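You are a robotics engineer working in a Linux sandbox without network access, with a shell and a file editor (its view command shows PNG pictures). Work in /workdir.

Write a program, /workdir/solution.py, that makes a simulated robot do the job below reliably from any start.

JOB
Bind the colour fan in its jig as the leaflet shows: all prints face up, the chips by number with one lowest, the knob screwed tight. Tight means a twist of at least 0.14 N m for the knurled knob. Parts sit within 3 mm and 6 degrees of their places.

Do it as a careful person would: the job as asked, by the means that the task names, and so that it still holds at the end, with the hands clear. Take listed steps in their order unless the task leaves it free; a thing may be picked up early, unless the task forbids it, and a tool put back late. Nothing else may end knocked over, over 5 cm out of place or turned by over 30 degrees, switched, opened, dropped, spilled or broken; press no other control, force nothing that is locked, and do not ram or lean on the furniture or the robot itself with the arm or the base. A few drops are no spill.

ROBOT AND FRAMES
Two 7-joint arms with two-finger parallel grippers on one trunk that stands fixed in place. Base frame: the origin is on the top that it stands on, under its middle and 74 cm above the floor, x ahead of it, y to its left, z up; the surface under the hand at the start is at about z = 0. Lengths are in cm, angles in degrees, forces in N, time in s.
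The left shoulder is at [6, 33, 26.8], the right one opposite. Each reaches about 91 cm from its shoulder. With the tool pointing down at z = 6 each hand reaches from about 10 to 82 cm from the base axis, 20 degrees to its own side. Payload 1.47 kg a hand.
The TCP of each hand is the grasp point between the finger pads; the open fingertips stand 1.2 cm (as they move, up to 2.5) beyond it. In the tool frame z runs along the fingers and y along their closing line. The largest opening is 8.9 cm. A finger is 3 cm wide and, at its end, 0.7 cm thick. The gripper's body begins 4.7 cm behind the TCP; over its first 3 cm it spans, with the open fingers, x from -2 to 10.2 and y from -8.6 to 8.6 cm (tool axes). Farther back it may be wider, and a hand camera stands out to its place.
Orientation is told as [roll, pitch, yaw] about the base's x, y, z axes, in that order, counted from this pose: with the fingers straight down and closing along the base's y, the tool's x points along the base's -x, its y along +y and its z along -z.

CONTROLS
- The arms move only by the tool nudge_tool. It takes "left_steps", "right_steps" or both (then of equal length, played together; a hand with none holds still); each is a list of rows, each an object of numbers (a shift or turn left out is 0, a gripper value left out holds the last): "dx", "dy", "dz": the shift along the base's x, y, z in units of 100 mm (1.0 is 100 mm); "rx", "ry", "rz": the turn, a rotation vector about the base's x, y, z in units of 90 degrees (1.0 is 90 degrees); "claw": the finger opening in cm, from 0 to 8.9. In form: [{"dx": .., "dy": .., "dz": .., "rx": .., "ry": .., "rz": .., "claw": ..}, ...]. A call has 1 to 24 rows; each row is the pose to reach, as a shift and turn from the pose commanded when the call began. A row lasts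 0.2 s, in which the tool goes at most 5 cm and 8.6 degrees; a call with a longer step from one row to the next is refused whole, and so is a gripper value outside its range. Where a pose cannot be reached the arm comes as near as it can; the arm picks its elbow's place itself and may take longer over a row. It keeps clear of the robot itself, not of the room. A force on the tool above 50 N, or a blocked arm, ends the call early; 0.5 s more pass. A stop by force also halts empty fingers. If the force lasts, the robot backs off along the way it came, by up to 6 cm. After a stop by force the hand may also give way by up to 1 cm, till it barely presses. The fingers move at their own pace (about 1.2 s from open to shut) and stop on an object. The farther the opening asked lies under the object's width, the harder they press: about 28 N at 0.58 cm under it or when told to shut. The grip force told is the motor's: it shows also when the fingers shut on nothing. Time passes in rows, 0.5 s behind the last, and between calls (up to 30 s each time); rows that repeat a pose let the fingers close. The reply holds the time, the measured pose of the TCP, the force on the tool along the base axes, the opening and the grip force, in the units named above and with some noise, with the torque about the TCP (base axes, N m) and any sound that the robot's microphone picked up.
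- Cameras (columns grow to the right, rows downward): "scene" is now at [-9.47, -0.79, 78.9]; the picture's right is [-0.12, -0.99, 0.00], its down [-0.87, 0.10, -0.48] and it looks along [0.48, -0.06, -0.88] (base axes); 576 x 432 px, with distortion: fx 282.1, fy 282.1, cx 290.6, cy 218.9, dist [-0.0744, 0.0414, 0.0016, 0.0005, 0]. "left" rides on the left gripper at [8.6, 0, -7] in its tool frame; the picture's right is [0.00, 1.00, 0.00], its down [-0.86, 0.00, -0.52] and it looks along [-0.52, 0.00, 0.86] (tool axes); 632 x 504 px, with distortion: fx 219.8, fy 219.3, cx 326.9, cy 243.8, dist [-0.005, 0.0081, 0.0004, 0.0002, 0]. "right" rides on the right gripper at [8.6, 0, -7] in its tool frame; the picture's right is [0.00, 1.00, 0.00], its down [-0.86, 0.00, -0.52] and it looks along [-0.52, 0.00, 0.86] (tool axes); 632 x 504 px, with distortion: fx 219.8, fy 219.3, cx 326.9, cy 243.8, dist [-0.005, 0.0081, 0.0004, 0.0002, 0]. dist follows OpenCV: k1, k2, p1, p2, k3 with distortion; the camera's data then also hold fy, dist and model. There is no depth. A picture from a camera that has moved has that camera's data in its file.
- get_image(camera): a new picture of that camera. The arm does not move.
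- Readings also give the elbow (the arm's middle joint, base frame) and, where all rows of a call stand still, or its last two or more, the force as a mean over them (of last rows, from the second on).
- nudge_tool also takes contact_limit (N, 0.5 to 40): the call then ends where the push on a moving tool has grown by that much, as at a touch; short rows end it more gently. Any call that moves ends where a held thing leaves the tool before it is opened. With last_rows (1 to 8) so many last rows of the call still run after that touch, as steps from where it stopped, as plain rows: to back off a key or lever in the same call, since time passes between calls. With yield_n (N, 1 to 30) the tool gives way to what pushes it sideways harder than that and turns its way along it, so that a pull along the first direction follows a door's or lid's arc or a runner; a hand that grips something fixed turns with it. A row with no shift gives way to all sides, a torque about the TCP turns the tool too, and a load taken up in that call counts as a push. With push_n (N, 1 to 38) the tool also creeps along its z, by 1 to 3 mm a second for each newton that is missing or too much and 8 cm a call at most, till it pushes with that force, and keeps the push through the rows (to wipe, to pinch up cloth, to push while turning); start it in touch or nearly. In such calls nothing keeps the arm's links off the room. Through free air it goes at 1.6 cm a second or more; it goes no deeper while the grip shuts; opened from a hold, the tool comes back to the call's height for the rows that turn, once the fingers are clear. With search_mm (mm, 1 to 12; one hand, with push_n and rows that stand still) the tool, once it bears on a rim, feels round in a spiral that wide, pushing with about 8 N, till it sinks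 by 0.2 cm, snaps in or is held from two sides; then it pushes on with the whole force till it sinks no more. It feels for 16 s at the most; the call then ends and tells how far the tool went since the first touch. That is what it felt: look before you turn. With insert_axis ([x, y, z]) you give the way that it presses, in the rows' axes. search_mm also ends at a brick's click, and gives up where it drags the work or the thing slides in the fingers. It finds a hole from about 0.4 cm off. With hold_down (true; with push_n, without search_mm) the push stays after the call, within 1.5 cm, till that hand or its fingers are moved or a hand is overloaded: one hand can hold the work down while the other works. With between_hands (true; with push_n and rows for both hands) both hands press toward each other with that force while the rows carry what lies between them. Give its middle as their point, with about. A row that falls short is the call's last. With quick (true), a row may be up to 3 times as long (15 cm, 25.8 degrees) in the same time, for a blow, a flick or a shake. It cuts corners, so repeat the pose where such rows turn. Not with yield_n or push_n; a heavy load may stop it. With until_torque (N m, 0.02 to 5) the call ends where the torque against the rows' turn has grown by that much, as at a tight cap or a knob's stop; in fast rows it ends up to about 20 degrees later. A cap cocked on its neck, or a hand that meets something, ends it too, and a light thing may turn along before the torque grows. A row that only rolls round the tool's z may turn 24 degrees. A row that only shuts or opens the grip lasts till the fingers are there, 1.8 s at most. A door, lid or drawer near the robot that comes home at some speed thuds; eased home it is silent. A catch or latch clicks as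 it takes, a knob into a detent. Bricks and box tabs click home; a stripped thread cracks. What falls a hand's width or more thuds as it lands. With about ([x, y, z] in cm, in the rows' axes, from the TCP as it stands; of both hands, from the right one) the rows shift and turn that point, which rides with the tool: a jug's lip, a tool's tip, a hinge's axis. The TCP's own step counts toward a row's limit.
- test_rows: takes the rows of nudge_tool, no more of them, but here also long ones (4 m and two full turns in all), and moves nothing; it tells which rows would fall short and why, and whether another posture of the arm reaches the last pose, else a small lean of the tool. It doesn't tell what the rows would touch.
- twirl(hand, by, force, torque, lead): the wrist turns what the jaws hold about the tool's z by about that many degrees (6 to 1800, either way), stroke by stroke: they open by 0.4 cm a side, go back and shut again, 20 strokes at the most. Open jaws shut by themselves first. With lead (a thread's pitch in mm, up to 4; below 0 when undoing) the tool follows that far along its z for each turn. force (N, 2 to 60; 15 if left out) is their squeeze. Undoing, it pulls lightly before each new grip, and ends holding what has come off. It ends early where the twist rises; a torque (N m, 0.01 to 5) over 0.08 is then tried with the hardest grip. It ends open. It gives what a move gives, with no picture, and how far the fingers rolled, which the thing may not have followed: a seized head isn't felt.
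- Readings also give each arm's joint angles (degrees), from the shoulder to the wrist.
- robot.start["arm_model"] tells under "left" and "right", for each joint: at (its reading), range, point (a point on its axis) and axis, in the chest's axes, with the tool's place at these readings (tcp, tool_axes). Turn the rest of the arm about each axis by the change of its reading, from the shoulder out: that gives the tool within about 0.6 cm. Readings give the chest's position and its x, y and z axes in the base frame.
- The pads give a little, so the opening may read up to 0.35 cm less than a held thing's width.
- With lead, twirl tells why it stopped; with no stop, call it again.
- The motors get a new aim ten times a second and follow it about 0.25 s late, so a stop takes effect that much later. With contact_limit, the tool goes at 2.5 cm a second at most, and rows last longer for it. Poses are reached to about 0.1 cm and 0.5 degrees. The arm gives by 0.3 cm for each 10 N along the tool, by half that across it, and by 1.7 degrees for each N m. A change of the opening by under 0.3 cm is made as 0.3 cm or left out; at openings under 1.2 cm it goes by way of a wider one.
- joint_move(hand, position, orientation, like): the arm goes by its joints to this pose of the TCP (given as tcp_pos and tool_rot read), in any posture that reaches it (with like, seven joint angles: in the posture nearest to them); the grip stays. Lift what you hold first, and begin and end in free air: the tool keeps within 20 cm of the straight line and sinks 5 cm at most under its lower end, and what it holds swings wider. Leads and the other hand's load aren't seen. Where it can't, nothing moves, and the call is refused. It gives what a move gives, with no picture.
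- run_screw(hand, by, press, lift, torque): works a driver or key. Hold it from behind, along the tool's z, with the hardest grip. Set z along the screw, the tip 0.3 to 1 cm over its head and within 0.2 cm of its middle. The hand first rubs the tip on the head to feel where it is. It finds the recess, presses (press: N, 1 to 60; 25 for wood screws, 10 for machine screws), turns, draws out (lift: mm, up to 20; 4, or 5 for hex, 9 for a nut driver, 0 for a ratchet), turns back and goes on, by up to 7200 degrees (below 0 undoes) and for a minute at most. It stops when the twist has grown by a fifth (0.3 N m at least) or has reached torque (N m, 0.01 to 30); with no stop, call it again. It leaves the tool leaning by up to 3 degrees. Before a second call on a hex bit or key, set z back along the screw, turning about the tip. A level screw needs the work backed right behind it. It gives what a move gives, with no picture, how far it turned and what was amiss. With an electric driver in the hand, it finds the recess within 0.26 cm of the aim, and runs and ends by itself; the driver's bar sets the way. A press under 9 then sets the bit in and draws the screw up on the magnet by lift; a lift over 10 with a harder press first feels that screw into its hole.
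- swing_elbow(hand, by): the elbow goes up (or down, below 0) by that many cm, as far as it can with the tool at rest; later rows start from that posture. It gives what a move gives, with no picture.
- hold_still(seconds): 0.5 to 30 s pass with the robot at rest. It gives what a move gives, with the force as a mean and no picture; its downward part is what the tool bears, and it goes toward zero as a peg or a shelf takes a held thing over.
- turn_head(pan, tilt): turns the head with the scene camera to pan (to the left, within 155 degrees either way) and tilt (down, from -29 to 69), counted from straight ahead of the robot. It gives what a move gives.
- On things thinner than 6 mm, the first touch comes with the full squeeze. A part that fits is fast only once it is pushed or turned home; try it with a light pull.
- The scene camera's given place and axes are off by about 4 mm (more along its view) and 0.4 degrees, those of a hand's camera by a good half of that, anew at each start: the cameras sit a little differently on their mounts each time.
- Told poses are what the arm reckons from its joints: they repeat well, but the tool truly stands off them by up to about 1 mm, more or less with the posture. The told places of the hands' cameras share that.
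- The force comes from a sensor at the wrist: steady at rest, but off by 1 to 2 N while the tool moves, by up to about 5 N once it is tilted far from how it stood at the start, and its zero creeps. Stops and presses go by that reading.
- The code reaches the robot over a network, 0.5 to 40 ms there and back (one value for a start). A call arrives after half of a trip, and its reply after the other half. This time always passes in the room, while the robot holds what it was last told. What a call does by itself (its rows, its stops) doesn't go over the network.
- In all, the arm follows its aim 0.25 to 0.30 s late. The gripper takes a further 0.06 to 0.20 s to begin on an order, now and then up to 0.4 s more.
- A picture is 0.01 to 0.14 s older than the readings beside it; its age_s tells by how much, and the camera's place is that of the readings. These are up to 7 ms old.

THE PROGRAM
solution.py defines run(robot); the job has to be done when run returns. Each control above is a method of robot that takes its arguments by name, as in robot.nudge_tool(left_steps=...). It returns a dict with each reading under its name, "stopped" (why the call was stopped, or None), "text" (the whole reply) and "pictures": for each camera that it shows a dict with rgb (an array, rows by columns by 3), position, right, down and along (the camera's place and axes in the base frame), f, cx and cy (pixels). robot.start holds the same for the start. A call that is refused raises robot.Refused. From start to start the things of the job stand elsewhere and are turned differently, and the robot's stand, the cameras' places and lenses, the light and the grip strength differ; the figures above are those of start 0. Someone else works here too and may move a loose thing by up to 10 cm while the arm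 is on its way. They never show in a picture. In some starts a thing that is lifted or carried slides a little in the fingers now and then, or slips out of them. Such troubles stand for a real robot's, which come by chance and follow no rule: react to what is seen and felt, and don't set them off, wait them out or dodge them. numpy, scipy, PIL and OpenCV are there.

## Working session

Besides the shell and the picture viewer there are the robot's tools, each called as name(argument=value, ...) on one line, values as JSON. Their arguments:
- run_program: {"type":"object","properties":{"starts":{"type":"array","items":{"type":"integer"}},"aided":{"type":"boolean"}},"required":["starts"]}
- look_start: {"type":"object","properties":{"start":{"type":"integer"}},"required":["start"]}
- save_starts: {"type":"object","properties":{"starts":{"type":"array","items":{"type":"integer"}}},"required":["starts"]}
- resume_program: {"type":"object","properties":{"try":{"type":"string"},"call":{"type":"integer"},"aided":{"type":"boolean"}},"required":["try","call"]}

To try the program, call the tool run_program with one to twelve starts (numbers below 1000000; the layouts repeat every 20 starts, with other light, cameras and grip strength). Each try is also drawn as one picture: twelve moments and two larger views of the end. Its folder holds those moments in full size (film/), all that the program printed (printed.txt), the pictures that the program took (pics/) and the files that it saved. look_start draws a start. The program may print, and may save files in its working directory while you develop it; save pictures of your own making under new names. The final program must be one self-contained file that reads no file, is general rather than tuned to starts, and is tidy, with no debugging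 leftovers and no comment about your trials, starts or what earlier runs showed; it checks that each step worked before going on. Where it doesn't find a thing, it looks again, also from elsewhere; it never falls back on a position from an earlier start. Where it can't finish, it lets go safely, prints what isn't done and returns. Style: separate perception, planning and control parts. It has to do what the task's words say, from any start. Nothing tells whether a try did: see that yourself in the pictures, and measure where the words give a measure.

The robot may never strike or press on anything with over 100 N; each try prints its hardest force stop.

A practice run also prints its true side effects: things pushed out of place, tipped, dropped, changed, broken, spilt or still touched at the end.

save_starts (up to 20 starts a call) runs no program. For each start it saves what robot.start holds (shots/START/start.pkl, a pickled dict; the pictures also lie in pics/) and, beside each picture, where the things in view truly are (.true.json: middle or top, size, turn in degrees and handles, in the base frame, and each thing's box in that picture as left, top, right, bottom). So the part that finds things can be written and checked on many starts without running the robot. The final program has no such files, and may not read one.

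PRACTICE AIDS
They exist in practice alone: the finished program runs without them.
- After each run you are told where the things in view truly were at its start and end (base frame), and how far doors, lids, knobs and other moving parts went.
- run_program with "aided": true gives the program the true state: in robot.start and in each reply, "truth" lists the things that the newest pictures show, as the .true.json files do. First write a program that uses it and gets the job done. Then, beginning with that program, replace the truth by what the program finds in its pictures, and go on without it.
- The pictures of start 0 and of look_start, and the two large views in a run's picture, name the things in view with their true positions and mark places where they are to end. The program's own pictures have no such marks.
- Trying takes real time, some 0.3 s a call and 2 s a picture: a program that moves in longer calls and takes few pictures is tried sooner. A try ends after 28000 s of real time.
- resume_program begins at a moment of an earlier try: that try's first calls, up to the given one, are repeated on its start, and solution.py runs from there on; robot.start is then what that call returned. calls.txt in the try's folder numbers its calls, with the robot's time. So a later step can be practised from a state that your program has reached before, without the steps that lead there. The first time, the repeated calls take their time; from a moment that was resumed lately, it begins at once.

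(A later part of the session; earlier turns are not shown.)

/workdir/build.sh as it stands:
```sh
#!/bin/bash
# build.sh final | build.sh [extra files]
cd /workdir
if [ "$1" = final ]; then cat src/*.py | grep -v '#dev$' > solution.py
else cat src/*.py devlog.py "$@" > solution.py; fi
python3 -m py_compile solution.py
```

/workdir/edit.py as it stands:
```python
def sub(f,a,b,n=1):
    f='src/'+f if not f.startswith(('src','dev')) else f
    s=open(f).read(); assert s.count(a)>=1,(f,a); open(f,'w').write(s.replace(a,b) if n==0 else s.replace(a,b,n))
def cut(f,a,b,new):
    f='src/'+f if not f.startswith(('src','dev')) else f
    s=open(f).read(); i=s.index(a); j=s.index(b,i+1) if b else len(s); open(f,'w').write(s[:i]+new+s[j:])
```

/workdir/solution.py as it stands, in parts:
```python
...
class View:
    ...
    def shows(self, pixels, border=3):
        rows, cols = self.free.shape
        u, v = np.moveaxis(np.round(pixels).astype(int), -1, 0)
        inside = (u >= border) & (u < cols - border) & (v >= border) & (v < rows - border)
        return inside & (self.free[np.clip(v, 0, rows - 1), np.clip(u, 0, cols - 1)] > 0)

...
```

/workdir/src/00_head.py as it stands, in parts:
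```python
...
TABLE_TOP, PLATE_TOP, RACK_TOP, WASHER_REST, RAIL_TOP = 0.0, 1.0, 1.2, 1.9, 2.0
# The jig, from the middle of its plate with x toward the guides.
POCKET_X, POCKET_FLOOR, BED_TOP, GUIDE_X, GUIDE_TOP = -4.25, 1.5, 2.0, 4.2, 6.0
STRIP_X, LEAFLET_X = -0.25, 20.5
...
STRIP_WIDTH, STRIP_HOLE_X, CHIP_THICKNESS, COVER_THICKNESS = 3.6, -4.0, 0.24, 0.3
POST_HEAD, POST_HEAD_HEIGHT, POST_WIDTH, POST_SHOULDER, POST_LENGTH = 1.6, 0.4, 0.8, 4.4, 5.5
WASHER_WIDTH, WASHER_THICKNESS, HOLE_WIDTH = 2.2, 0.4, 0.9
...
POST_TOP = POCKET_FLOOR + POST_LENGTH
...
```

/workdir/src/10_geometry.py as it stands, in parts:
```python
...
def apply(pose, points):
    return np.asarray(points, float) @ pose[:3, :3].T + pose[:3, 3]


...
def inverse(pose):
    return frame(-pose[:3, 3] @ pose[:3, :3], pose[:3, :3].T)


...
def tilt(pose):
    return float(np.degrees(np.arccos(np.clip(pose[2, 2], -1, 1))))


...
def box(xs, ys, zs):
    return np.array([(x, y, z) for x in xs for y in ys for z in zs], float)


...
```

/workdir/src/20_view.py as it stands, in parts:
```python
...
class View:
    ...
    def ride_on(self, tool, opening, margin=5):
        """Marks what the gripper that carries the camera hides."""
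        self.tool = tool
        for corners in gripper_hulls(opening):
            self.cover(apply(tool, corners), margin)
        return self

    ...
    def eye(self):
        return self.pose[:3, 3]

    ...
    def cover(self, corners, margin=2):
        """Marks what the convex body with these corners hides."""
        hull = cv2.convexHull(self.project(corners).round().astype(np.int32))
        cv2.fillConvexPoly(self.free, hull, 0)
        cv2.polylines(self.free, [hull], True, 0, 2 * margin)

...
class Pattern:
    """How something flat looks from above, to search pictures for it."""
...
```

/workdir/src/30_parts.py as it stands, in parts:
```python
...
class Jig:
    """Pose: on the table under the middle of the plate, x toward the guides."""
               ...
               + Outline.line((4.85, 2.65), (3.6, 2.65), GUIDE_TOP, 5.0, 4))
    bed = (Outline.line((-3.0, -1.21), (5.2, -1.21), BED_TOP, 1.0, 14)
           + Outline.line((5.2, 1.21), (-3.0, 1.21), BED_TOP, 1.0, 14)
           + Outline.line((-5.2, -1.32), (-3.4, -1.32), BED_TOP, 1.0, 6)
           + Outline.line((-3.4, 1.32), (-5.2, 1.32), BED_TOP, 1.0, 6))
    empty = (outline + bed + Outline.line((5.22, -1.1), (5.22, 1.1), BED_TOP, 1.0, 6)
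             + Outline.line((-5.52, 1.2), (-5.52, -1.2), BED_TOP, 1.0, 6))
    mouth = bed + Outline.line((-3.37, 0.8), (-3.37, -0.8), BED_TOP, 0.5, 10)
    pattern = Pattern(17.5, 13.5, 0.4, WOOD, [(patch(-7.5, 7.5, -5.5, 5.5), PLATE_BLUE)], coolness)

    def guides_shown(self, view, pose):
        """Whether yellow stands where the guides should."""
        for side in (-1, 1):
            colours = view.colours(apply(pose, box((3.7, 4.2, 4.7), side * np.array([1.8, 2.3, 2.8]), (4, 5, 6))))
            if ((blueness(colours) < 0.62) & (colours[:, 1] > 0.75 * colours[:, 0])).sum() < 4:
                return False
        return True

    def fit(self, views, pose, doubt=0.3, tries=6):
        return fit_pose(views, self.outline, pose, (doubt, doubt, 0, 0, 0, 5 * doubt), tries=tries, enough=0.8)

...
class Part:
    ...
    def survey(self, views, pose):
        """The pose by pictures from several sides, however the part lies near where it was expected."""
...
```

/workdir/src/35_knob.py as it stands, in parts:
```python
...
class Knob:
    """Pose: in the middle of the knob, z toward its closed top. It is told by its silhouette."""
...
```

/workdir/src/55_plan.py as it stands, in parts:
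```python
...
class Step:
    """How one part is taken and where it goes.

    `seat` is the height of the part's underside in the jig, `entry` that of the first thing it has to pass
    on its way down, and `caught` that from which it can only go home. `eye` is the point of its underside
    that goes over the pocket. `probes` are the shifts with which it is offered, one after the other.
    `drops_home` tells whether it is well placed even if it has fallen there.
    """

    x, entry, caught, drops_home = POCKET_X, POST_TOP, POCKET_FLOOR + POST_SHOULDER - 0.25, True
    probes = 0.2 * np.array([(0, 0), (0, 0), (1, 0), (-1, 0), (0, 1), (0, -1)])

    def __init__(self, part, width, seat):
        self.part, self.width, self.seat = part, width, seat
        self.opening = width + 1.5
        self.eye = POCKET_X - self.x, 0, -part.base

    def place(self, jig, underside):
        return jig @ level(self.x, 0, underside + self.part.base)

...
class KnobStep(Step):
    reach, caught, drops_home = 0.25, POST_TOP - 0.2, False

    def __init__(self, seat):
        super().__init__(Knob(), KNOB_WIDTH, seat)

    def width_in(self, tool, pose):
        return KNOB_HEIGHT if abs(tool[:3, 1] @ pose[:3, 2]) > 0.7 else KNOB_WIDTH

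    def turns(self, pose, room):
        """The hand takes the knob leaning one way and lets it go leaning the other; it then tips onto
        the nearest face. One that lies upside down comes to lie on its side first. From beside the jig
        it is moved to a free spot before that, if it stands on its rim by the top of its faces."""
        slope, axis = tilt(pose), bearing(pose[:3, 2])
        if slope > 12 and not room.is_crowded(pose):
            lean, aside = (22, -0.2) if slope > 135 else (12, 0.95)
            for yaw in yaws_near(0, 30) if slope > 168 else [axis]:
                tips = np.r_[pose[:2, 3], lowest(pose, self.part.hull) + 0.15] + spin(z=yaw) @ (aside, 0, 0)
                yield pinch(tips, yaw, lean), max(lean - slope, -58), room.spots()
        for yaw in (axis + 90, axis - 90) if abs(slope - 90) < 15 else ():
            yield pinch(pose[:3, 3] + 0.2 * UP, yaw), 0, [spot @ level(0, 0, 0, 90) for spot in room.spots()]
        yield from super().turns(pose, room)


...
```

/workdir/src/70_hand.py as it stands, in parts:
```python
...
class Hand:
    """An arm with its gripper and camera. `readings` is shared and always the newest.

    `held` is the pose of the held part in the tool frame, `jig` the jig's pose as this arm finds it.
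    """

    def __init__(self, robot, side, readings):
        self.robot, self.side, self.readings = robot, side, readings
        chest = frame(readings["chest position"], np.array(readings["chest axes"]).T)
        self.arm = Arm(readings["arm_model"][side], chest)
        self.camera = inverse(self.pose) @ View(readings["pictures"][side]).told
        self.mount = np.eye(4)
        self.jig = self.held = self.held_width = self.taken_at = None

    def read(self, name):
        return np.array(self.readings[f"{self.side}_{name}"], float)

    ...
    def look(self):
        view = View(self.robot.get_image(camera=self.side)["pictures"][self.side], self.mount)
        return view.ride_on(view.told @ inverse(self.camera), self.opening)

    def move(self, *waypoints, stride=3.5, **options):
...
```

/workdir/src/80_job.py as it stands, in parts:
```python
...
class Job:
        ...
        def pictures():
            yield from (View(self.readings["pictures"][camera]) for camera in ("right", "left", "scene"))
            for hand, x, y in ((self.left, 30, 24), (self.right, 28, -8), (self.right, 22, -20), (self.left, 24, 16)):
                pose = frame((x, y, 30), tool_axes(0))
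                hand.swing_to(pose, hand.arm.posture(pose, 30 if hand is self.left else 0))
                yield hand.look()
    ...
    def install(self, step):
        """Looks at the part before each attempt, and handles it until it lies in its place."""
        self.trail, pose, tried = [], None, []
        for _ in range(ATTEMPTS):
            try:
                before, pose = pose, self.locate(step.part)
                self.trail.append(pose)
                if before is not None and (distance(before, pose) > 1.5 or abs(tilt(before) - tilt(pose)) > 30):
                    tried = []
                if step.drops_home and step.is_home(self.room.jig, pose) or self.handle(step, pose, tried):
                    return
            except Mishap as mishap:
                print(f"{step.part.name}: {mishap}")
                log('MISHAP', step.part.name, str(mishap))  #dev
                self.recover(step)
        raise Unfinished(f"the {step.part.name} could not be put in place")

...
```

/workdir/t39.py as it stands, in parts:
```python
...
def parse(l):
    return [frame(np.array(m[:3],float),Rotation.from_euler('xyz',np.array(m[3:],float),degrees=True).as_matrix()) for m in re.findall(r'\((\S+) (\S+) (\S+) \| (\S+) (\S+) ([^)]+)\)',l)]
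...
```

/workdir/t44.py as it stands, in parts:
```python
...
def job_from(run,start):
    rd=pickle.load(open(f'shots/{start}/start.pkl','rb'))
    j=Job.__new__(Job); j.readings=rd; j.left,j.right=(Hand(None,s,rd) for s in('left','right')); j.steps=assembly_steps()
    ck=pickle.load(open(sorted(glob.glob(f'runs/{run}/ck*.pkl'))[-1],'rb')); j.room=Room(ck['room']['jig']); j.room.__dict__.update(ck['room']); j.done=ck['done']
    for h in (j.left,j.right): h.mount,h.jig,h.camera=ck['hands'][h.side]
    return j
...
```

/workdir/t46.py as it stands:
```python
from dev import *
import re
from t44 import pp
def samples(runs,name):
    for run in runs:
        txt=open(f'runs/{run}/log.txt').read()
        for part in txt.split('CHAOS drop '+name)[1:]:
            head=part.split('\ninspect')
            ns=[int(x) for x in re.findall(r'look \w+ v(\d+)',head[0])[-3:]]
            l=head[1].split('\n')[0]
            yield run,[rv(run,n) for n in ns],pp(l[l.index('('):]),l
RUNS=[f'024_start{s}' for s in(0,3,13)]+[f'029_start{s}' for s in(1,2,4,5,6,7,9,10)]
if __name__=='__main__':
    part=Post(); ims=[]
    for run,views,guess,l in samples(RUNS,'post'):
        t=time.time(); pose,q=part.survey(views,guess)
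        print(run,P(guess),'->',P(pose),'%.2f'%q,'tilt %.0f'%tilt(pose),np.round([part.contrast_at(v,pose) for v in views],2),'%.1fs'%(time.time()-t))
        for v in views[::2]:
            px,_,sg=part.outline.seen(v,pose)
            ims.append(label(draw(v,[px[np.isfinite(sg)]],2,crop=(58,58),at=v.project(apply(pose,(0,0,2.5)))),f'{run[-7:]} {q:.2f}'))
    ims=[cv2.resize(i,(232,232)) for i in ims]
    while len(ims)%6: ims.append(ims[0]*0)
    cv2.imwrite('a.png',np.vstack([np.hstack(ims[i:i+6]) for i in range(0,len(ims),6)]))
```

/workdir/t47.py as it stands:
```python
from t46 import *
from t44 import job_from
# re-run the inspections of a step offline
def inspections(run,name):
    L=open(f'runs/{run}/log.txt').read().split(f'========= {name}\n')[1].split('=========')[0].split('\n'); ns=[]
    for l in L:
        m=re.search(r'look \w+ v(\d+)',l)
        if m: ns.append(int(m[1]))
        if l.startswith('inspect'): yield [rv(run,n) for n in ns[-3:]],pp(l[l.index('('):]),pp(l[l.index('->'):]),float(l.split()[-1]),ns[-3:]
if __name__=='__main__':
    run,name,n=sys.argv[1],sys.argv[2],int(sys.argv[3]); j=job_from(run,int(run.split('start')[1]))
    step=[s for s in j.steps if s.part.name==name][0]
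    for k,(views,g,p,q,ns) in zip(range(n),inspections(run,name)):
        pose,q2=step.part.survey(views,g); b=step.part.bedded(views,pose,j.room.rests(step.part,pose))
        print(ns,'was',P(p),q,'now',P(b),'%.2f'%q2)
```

View /workdir/a.png

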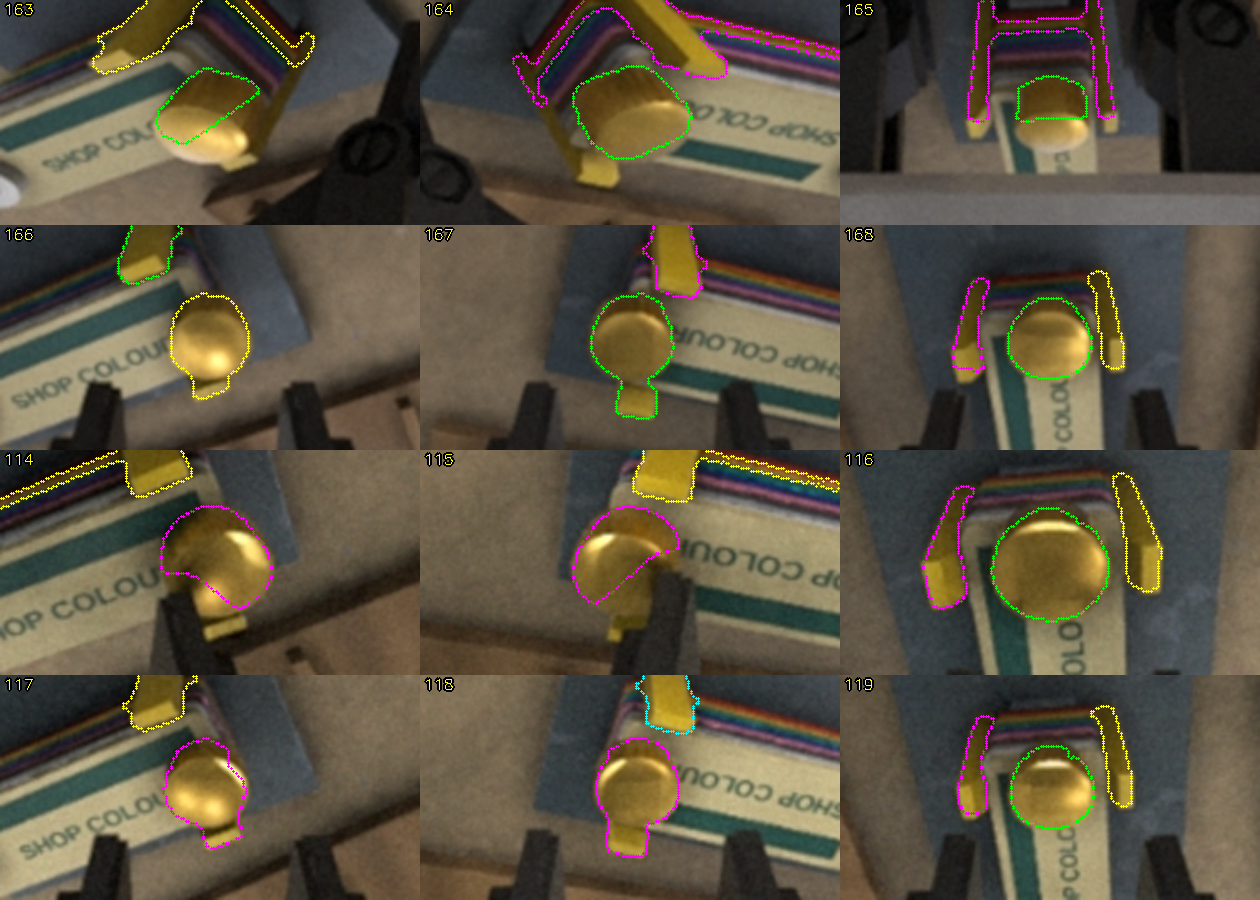

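```bash
cd /workdir && sed -n 1,42p src/20_view.py; sed -n 66,112p src/20_view.py; grep -n "findings" src/*.py
```

```text
# =============================================================================
# Perception: pictures, and fitting of known outlines to them
# =============================================================================

def tone(colours):
    return np.log(np.asarray(colours, np.float32) + 15)


class View:
    """One picture with its camera. `mount` corrects the told pose of the camera."""

    def __init__(self, picture, mount=None):
        self.rgb = np.ascontiguousarray(picture["rgb"])
        self.pixels = self.rgb.astype(np.float32)
        u, _, vt = np.linalg.svd(np.array([picture[k] for k in ("right", "down", "along")]).T)
        self.told = frame(picture["position"], u @ vt)
        self.pose = self.told if mount is None else self.told @ mount
        self.focal = np.array([picture["f"], picture.get("fy", picture["f"])])
        self.centre = np.array([picture["cx"], picture["cy"]])
        self.lens = np.array(picture.get("dist", np.zeros(5)), float)
        self.free = np.ones(self.rgb.shape[:2], np.uint8)
        self.brightness = float(np.median(self.pixels[:300:4, ::4]))
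        self.tool = None

    def ride_on(self, tool, opening, margin=5):
        """Marks what the gripper that carries the camera hides."""
        self.tool = tool
        for corners in gripper_hulls(opening):
            self.cover(apply(tool, corners), margin)
        return self

    @property
    def eye(self):
        return self.pose[:3, 3]

    @cached_property
    def tones(self):
        """The smoothed picture in a scale on which light and shade only add a constant."""
        return tone(cv2.GaussianBlur(self.pixels, (0, 0), 1.0) * WOOD[1] / self.brightness)

    @cached_property
    def brass(self):
        gain = 1 + r2 * (k1 + r2 * (k2 + r2 * k3))
        bent = np.stack([x * gain + 2 * p1 * x * y + p2 * (r2 + 2 * x * x),
                         y * gain + 2 * p2 * x * y + p1 * (r2 + 2 * y * y)], -1)
        return bent * self.focal + self.centre

    def ray(self, pixel):
        matrix = np.array([[self.focal[0], 0, self.centre[0]], [0, self.focal[1], self.centre[1]], [0, 0, 1]])
        x, y = cv2.undistortPoints(np.array(pixel, float).reshape(1, 1, 2), matrix, self.lens).ravel()
        return unit(self.pose[:3, :3] @ [x, y, 1.0])

    def on_plane(self, pixel, height):
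        ray = self.ray(pixel)
        return self.eye + ray * (height - self.eye[2]) / min(ray[2], -0.05)

    def facing(self, pose):
        """The cosine of the angle at which the plane z = 0 of a pose is seen."""
        return float(pose[:3, 2] @ unit(self.eye - pose[:3, 3]))

    def cover(self, corners, margin=2):
        """Marks what the convex body with these corners hides."""
        hull = cv2.convexHull(self.project(corners).round().astype(np.int32))
        cv2.fillConvexPoly(self.free, hull, 0)
        cv2.polylines(self.free, [hull], True, 0, 2 * margin)

    def shows(self, pixels, border=3):
        rows, cols = self.free.shape
        u, v = np.moveaxis(np.round(pixels).astype(int), -1, 0)
        inside = (u >= border) & (u < cols - border) & (v >= border) & (v < rows - border)
        return inside & (self.free[np.clip(v, 0, rows - 1), np.clip(u, 0, cols - 1)] > 0)

    def sample(self, pixels, image=None):
        image = self.pixels if image is None else image
        grid = np.asarray(pixels, np.float32)
        flat = grid.reshape(-1, grid.shape[-2], 2) if grid.ndim > 2 else grid[None]
        values = cv2.remap(image, flat, None, cv2.INTER_LINEAR, borderMode=cv2.BORDER_REPLICATE)
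        return values.reshape(grid.shape[:-1] + image.shape[2:])

    def colours(self, points):
        """The colours at those of the points that the picture shows."""
        pixels = self.project(points).reshape(-1, 2)
        return self.sample(pixels)[self.shows(pixels)]

    def flatten(self, pose, xs, ys):
        """The plane z = 0 of a pose as a picture (rows along x), and where it is seen."""
        x, y = np.meshgrid(xs, ys, indexing="ij")
        pixels = self.project(apply(pose, np.stack([x, y, 0 * x], -1)))
        return self.sample(pixels), self.shows(pixels)
```

```bash
cd /workdir && python3 - <<'E'
from edit import *
sub('30_parts.py','''    pattern = Pattern(17.5, 13.5''','''    guides = [box((3.6, 4.85), (1.85 * side, 2.65 * side), (PLATE_TOP, GUIDE_TOP)) for side in (-1, 1)]
    pattern = Pattern(17.5, 13.5''')
sub('70_hand.py','''        return view.ride_on(view.told @ inverse(self.camera), self.opening)
''','''        for corners in self.decoys:
            view.cover(apply(self.jig, corners), 3)
        return view.ride_on(view.told @ inverse(self.camera), self.opening)
''')
sub('70_hand.py','''        self.mount = np.eye(4)
''','''        self.mount = np.eye(4)
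        self.decoys = ()
''')
sub('70_hand.py','''as this arm finds it.
''','''as this arm finds it.
    `decoys` are pieces of the jig that are left out of the pictures, as they look like the part at hand.
''')
sub('80_job.py','''        self.trail, pose, tried = [], None, []
''','''        self.trail, pose, tried = [], None, []
        self.left.decoys = self.right.decoys = step.decoys
''')
sub('55_plan.py','''    x, entry, caught, drops_home = POCKET_X, POST_TOP, POCKET_FLOOR + POST_SHOULDER - 0.25, True
''','''    x, entry, caught, drops_home = POCKET_X, POST_TOP, POCKET_FLOOR + POST_SHOULDER - 0.25, True
    decoys = ()
''')
sub('55_plan.py','''    reach, caught, drops_home = 0.25, POST_TOP - 0.2, False
''','''    reach, caught, drops_home = 0.25, POST_TOP - 0.2, False
    decoys = Jig.guides
''')
E
cat > t49.py <<'E'
from t47 import *
k=Knob()
for run in sys.argv[1:]:
    jig=job_from(run,int(run.split('start')[1])).room.jig
    out=[]
    for i,(views,g,p,q,ns) in enumerate(inspections(run,'knob')):
        if q>0.75 or np.linalg.norm((inverse(jig)@g)[:2,3]-(3,0))>7: continue
        for v in views:
            for c in Jig.guides: v.cover(apply(jig,c),3)
        t=time.time(); p2,q2=k.survey(views,g); l=inverse(jig)@p2
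        out.append('%d:%.2f>%.2f'%(i,q,q2)+(' (%.1f %.1f %.1f t%.0f)'%(*l[:3,3],tilt(l)) if q2>0.5 else ''))
    print(run,*out)
E
python3 t49.py 033_start4 033_start16 033_start2 030_start4 031_start0 030_start0| sed -E 's/ [0-9]+:0.00>0.00//g'
```

```text
033_start4 8:0.72>0.72 (8.5 -0.1 1.1 t40) 9:0.74>0.74 (8.4 -0.1 1.2 t30) 16:0.49>0.37 20:0.00>0.45 21:0.00>0.50 25:0.00>0.46 26:0.00>0.41
033_start16 6:0.67>0.00 7:0.43>0.55 (4.3 -0.2 5.9 t79) 8:0.39>0.50 (4.3 -0.2 5.9 t80) 9:0.68>0.00 10:0.42>0.63 (4.4 -0.2 6.0 t73) 11:0.42>0.54 (4.3 -0.2 5.9 t78) 12:0.71>0.00 13:0.42>0.50 14:0.39>0.53 (4.3 -0.2 6.0 t79) 16:0.64>0.00 18:0.40>0.57 (4.4 -0.2 6.0 t69) 19:0.40>0.51 (4.4 -0.2 6.0 t74) 20:0.06>0.00
033_start2 10:0.67>0.71 (0.8 1.6 6.1 t63)
030_start4 8:0.46>0.74 (2.2 -4.9 2.0 t180) 11:0.70>0.75 (2.2 -4.9 2.0 t180) 12:0.43>0.70 (2.2 -4.9 1.9 t180) 14:0.41>0.69 (2.2 -4.9 1.9 t180) 16:0.41>0.70 (2.2 -4.9 1.9 t180)
031_start0 6:0.71>0.73 (-2.0 -3.9 1.8 t0) 7:0.70>0.71 (-2.0 -3.9 1.7 t0) 8:0.71>0.71 (-2.0 -3.9 1.7 t0) 9:0.73>0.74 (-2.0 -3.8 1.7 t0) 11:0.00>0.65 (3.0 -4.3 1.8 t0) 12:0.00>0.70 (3.0 -4.3 1.7 t0) 16:0.00>0.64 (3.0 -4.3 1.7 t0)
030_start0 4:0.00>0.63 (2.8 -4.4 2.0 t31) 5:0.00>0.53 (2.6 -4.4 1.7 t31) 8:0.00>0.63 (2.8 -4.3 1.8 t25)
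```

```bash
cd /workdir && cat > t49.py <<'E'
from t47 import *
k=Knob(); mode=sys.argv[1]
for run in sys.argv[2:]:
    jig=job_from(run,int(run.split('start')[1])).room.jig
    out=[]
    for i,(views,g,p,q,ns) in enumerate(inspections(run,'knob')):
        if q>0.75 or np.linalg.norm((inverse(jig)@g)[:2,3]-(3,0))>7: continue
        for v in views:
            ey=apply(inverse(jig),v.eye)[1]
            for side in (-1,1):
                low=PLATE_TOP if mode=='B' and ey*side>1.85 else 5.45
                v.cover(apply(jig,box((3.6,4.85),(1.85*side,2.65*side),(low,6.0))),2)
        t=time.time(); p2,q2=k.survey(views,g); l=inverse(jig)@p2
        out.append('%d:%.2f>%.2f'%(i,q,q2)+(' (%.1f %.1f %.1f t%.0f)'%(*l[:3,3],tilt(l)) if q2>0.5 else ''))
    print(run,*out)
E
(python3 t49.py A 033_start4 033_start16 030_start4 031_start0 030_start0| sed -E 's/ [0-9]+:0.00>0.00//g' > /tmp/A.txt) & python3 t49.py B 033_start4 033_start16 030_start4 031_start0 030_start0| sed -E 's/ [0-9]+:0.00>0.00//g' > /tmp/B.txt; wait; cat /tmp/A.txt; echo; cat /tmp/B.txt
```

```text
033_start4 8:0.72>0.72 (8.5 -0.1 1.1 t40) 9:0.74>0.74 (8.4 -0.1 1.2 t30) 14:0.00>0.66 (5.0 -0.3 6.0 t56) 16:0.49>0.76 (5.0 -0.3 6.2 t0) 20:0.00>0.75 (5.0 -0.3 6.2 t0) 21:0.00>0.76 (5.0 -0.3 6.2 t0) 22:0.00>0.67 (5.0 -0.3 6.1 t53) 25:0.00>0.76 (5.0 -0.3 6.2 t0) 26:0.00>0.73 (5.0 -0.3 6.2 t0) 27:0.00>0.71 (5.0 -0.3 6.1 t57)
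033_start16 6:0.67>0.68 (4.6 -0.2 6.3 t71) 7:0.43>0.73 (4.5 -0.2 6.2 t0) 8:0.39>0.67 (4.5 -0.2 6.2 t0) 9:0.68>0.69 (4.6 -0.2 6.2 t69) 10:0.42>0.72 (4.5 -0.2 6.2 t0) 11:0.42>0.72 (4.5 -0.2 6.2 t0) 12:0.71>0.71 (4.6 -0.3 6.2 t69) 13:0.42>0.74 (4.5 -0.2 6.2 t0) 14:0.39>0.70 (4.5 -0.2 6.2 t0) 15:0.00>0.48 16:0.64>0.67 (4.4 -0.2 6.0 t58) 18:0.40>0.69 (4.5 -0.2 6.2 t0) 19:0.40>0.71 (4.5 -0.2 6.2 t0) 20:0.06>0.42
030_start4 8:0.46>0.76 (2.2 -4.9 2.0 t180) 11:0.70>0.70 (2.2 -5.0 2.0 t180) 12:0.43>0.77 (2.2 -4.9 1.9 t180) 14:0.41>0.67 (2.2 -4.9 1.9 t180) 16:0.41>0.73 (2.2 -4.9 1.9 t180)
031_start0 6:0.71>0.73 (-2.0 -3.9 1.8 t0) 7:0.70>0.70 (-2.0 -3.9 1.7 t0) 8:0.71>0.71 (-2.0 -3.9 1.7 t0) 9:0.73>0.74 (-2.0 -3.8 1.7 t0) 11:0.00>0.60 (3.0 -4.3 1.7 t11) 12:0.00>0.67 (3.0 -4.3 1.8 t17) 16:0.00>0.39
030_start0 4:0.00>0.58 (2.8 -4.4 1.8 t31) 5:0.00>0.36 8:0.00>0.39

033_start4 8:0.72>0.72 (8.5 -0.1 1.1 t40) 9:0.74>0.74 (8.4 -0.1 1.2 t30) 14:0.00>0.66 (5.0 -0.3 6.0 t56) 16:0.49>0.76 (5.0 -0.3 6.2 t0) 20:0.00>0.75 (5.0 -0.3 6.2 t0) 21:0.00>0.76 (5.0 -0.3 6.2 t0) 22:0.00>0.67 (5.0 -0.3 6.1 t53) 25:0.00>0.76 (5.0 -0.3 6.2 t0) 26:0.00>0.73 (5.0 -0.3 6.2 t0) 27:0.00>0.71 (5.0 -0.3 6.1 t57)
033_start16 6:0.67>0.68 (4.6 -0.2 6.3 t71) 7:0.43>0.73 (4.5 -0.2 6.2 t0) 8:0.39>0.67 (4.5 -0.2 6.2 t0) 9:0.68>0.69 (4.6 -0.2 6.2 t69) 10:0.42>0.72 (4.5 -0.2 6.2 t0) 11:0.42>0.72 (4.5 -0.2 6.2 t0) 12:0.71>0.71 (4.6 -0.3 6.2 t69) 13:0.42>0.74 (4.5 -0.2 6.2 t0) 14:0.39>0.70 (4.5 -0.2 6.2 t0) 16:0.64>0.67 (4.4 -0.2 6.0 t58) 18:0.40>0.69 (4.5 -0.2 6.2 t0) 19:0.40>0.71 (4.5 -0.2 6.2 t0) 20:0.06>0.00
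030_start4 8:0.46>0.76 (2.2 -4.9 2.0 t180) 11:0.70>0.70 (2.2 -5.0 2.0 t180) 12:0.43>0.77 (2.2 -4.9 1.9 t180) 14:0.41>0.67 (2.2 -4.9 1.9 t180) 16:0.41>0.73 (2.2 -4.9 1.9 t180)
031_start0 6:0.71>0.73 (-2.0 -3.9 1.8 t0) 7:0.70>0.71 (-2.0 -3.9 1.7 t0) 8:0.71>0.73 (-2.0 -3.9 1.7 t0) 9:0.73>0.74 (-2.0 -3.8 1.7 t0) 11:0.00>0.65 (3.0 -4.4 1.8 t0) 12:0.00>0.71 (3.0 -4.3 1.7 t0) 16:0.00>0.39
030_start0 4:0.00>0.58 (2.8 -4.4 1.8 t19) 5:0.00>0.54 (2.6 -4.3 1.6 t32) 8:0.00>0.39
```

```bash
cd /workdir && python3 - <<'E'
from edit import *
sub('30_parts.py','''    guides = [box((3.6, 4.85), (1.85 * side, 2.65 * side), (PLATE_TOP, GUIDE_TOP)) for side in (-1, 1)]
''','')
sub('30_parts.py','''    def fit(self, views, pose, doubt=0.3, tries=6):''','''    def hide_guides(self, view, pose):
        """Leaves the guides of the full jig out of a picture. Seen across the stack, only a guide's top shows."""
        for side in (-1, 1):
            low = PLATE_TOP if apply(inverse(pose), view.eye)[1] * side > 1.85 else GUIDE_TOP - 0.55
            view.cover(apply(pose, box((3.6, 4.85), (1.85 * side, 2.65 * side), (low, GUIDE_TOP))))

    def fit(self, views, pose, doubt=0.3, tries=6):''')
sub('70_hand.py','''        for corners in self.decoys:
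            view.cover(apply(self.jig, corners), 3)
''','''        if self.seeks_brass:
            Jig().hide_guides(view, self.jig)
''')
sub('70_hand.py','self.decoys = ()','self.seeks_brass = False')
sub('70_hand.py','''    `decoys` are pieces of the jig that are left out of the pictures, as they look like the part at hand.
''','''    While it `seeks_brass`, the jig's yellow guides are left out of its pictures.
''')
sub('80_job.py','self.left.decoys = self.right.decoys = step.decoys','self.left.seeks_brass = self.right.seeks_brass = isinstance(step, KnobStep)')
sub('55_plan.py','    decoys = ()\n','')
sub('55_plan.py','    decoys = Jig.guides\n','')
E
./build.sh final && wc -l solution.py && awk 'length>120' solution.py | head; python3 -m pyflakes solution.py 2>&1 | head; python3 - <<'E'
import ast,re,collections
src=open('/workdir/solution.py').read(); t=ast.parse(src)
names=[n.name for n in ast.walk(t) if isinstance(n,(ast.FunctionDef,ast.ClassDef))]+[x.id for n in t.body if isinstance(n,ast.Assign) for tg in n.targets for x in ast.walk(tg) if isinstance(x,ast.Name)]
c=collections.Counter(names)
print([n for n in c if len(re.findall(r'\b'+n+r'\b',src))<=c[n] and not n.startswith('__')])
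E
grep -n "log(\|checkpoint\|\.number" solution.py | head
```

```text
2017 solution.py
python3.13: No module named pyflakes
['GUIDE_X', 'POST_HEAD']
190:    return np.log(np.asarray(colours, np.float32) + 15)
761:        return min(np.linalg.norm(own + gleam * (1 - own) - dullest / light) + 0.2 * gleam + 0.08 * abs(np.log(light))
984:            hole, rim = (np.log(view.colours(apply(face, np.vstack([ring(radius) for radius in radii])))[:, 1] + 3)
```

```bash
cd /workdir && python3 - <<'E'
from edit import *
sub('00_head.py','POCKET_X, POCKET_FLOOR, BED_TOP, GUIDE_X, GUIDE_TOP = -4.25, 1.5, 2.0, 4.2, 6.0','POCKET_X, POCKET_FLOOR, BED_TOP, GUIDE_TOP = -4.25, 1.5, 2.0, 6.0')
sub('00_head.py','POST_HEAD, POST_HEAD_HEIGHT, POST_WIDTH, POST_SHOULDER, POST_LENGTH = 1.6, 0.4, 0.8, 4.4, 5.5','POST_HEAD_HEIGHT, POST_WIDTH, POST_SHOULDER, POST_LENGTH = 0.4, 0.8, 4.4, 5.5')
E
./build.sh && rm -rf src_bak34 && cp -r src src_bak34; df -h /workdir | tail -1
```

```text
/dev/vda        252G   12G   71G  14% /
```

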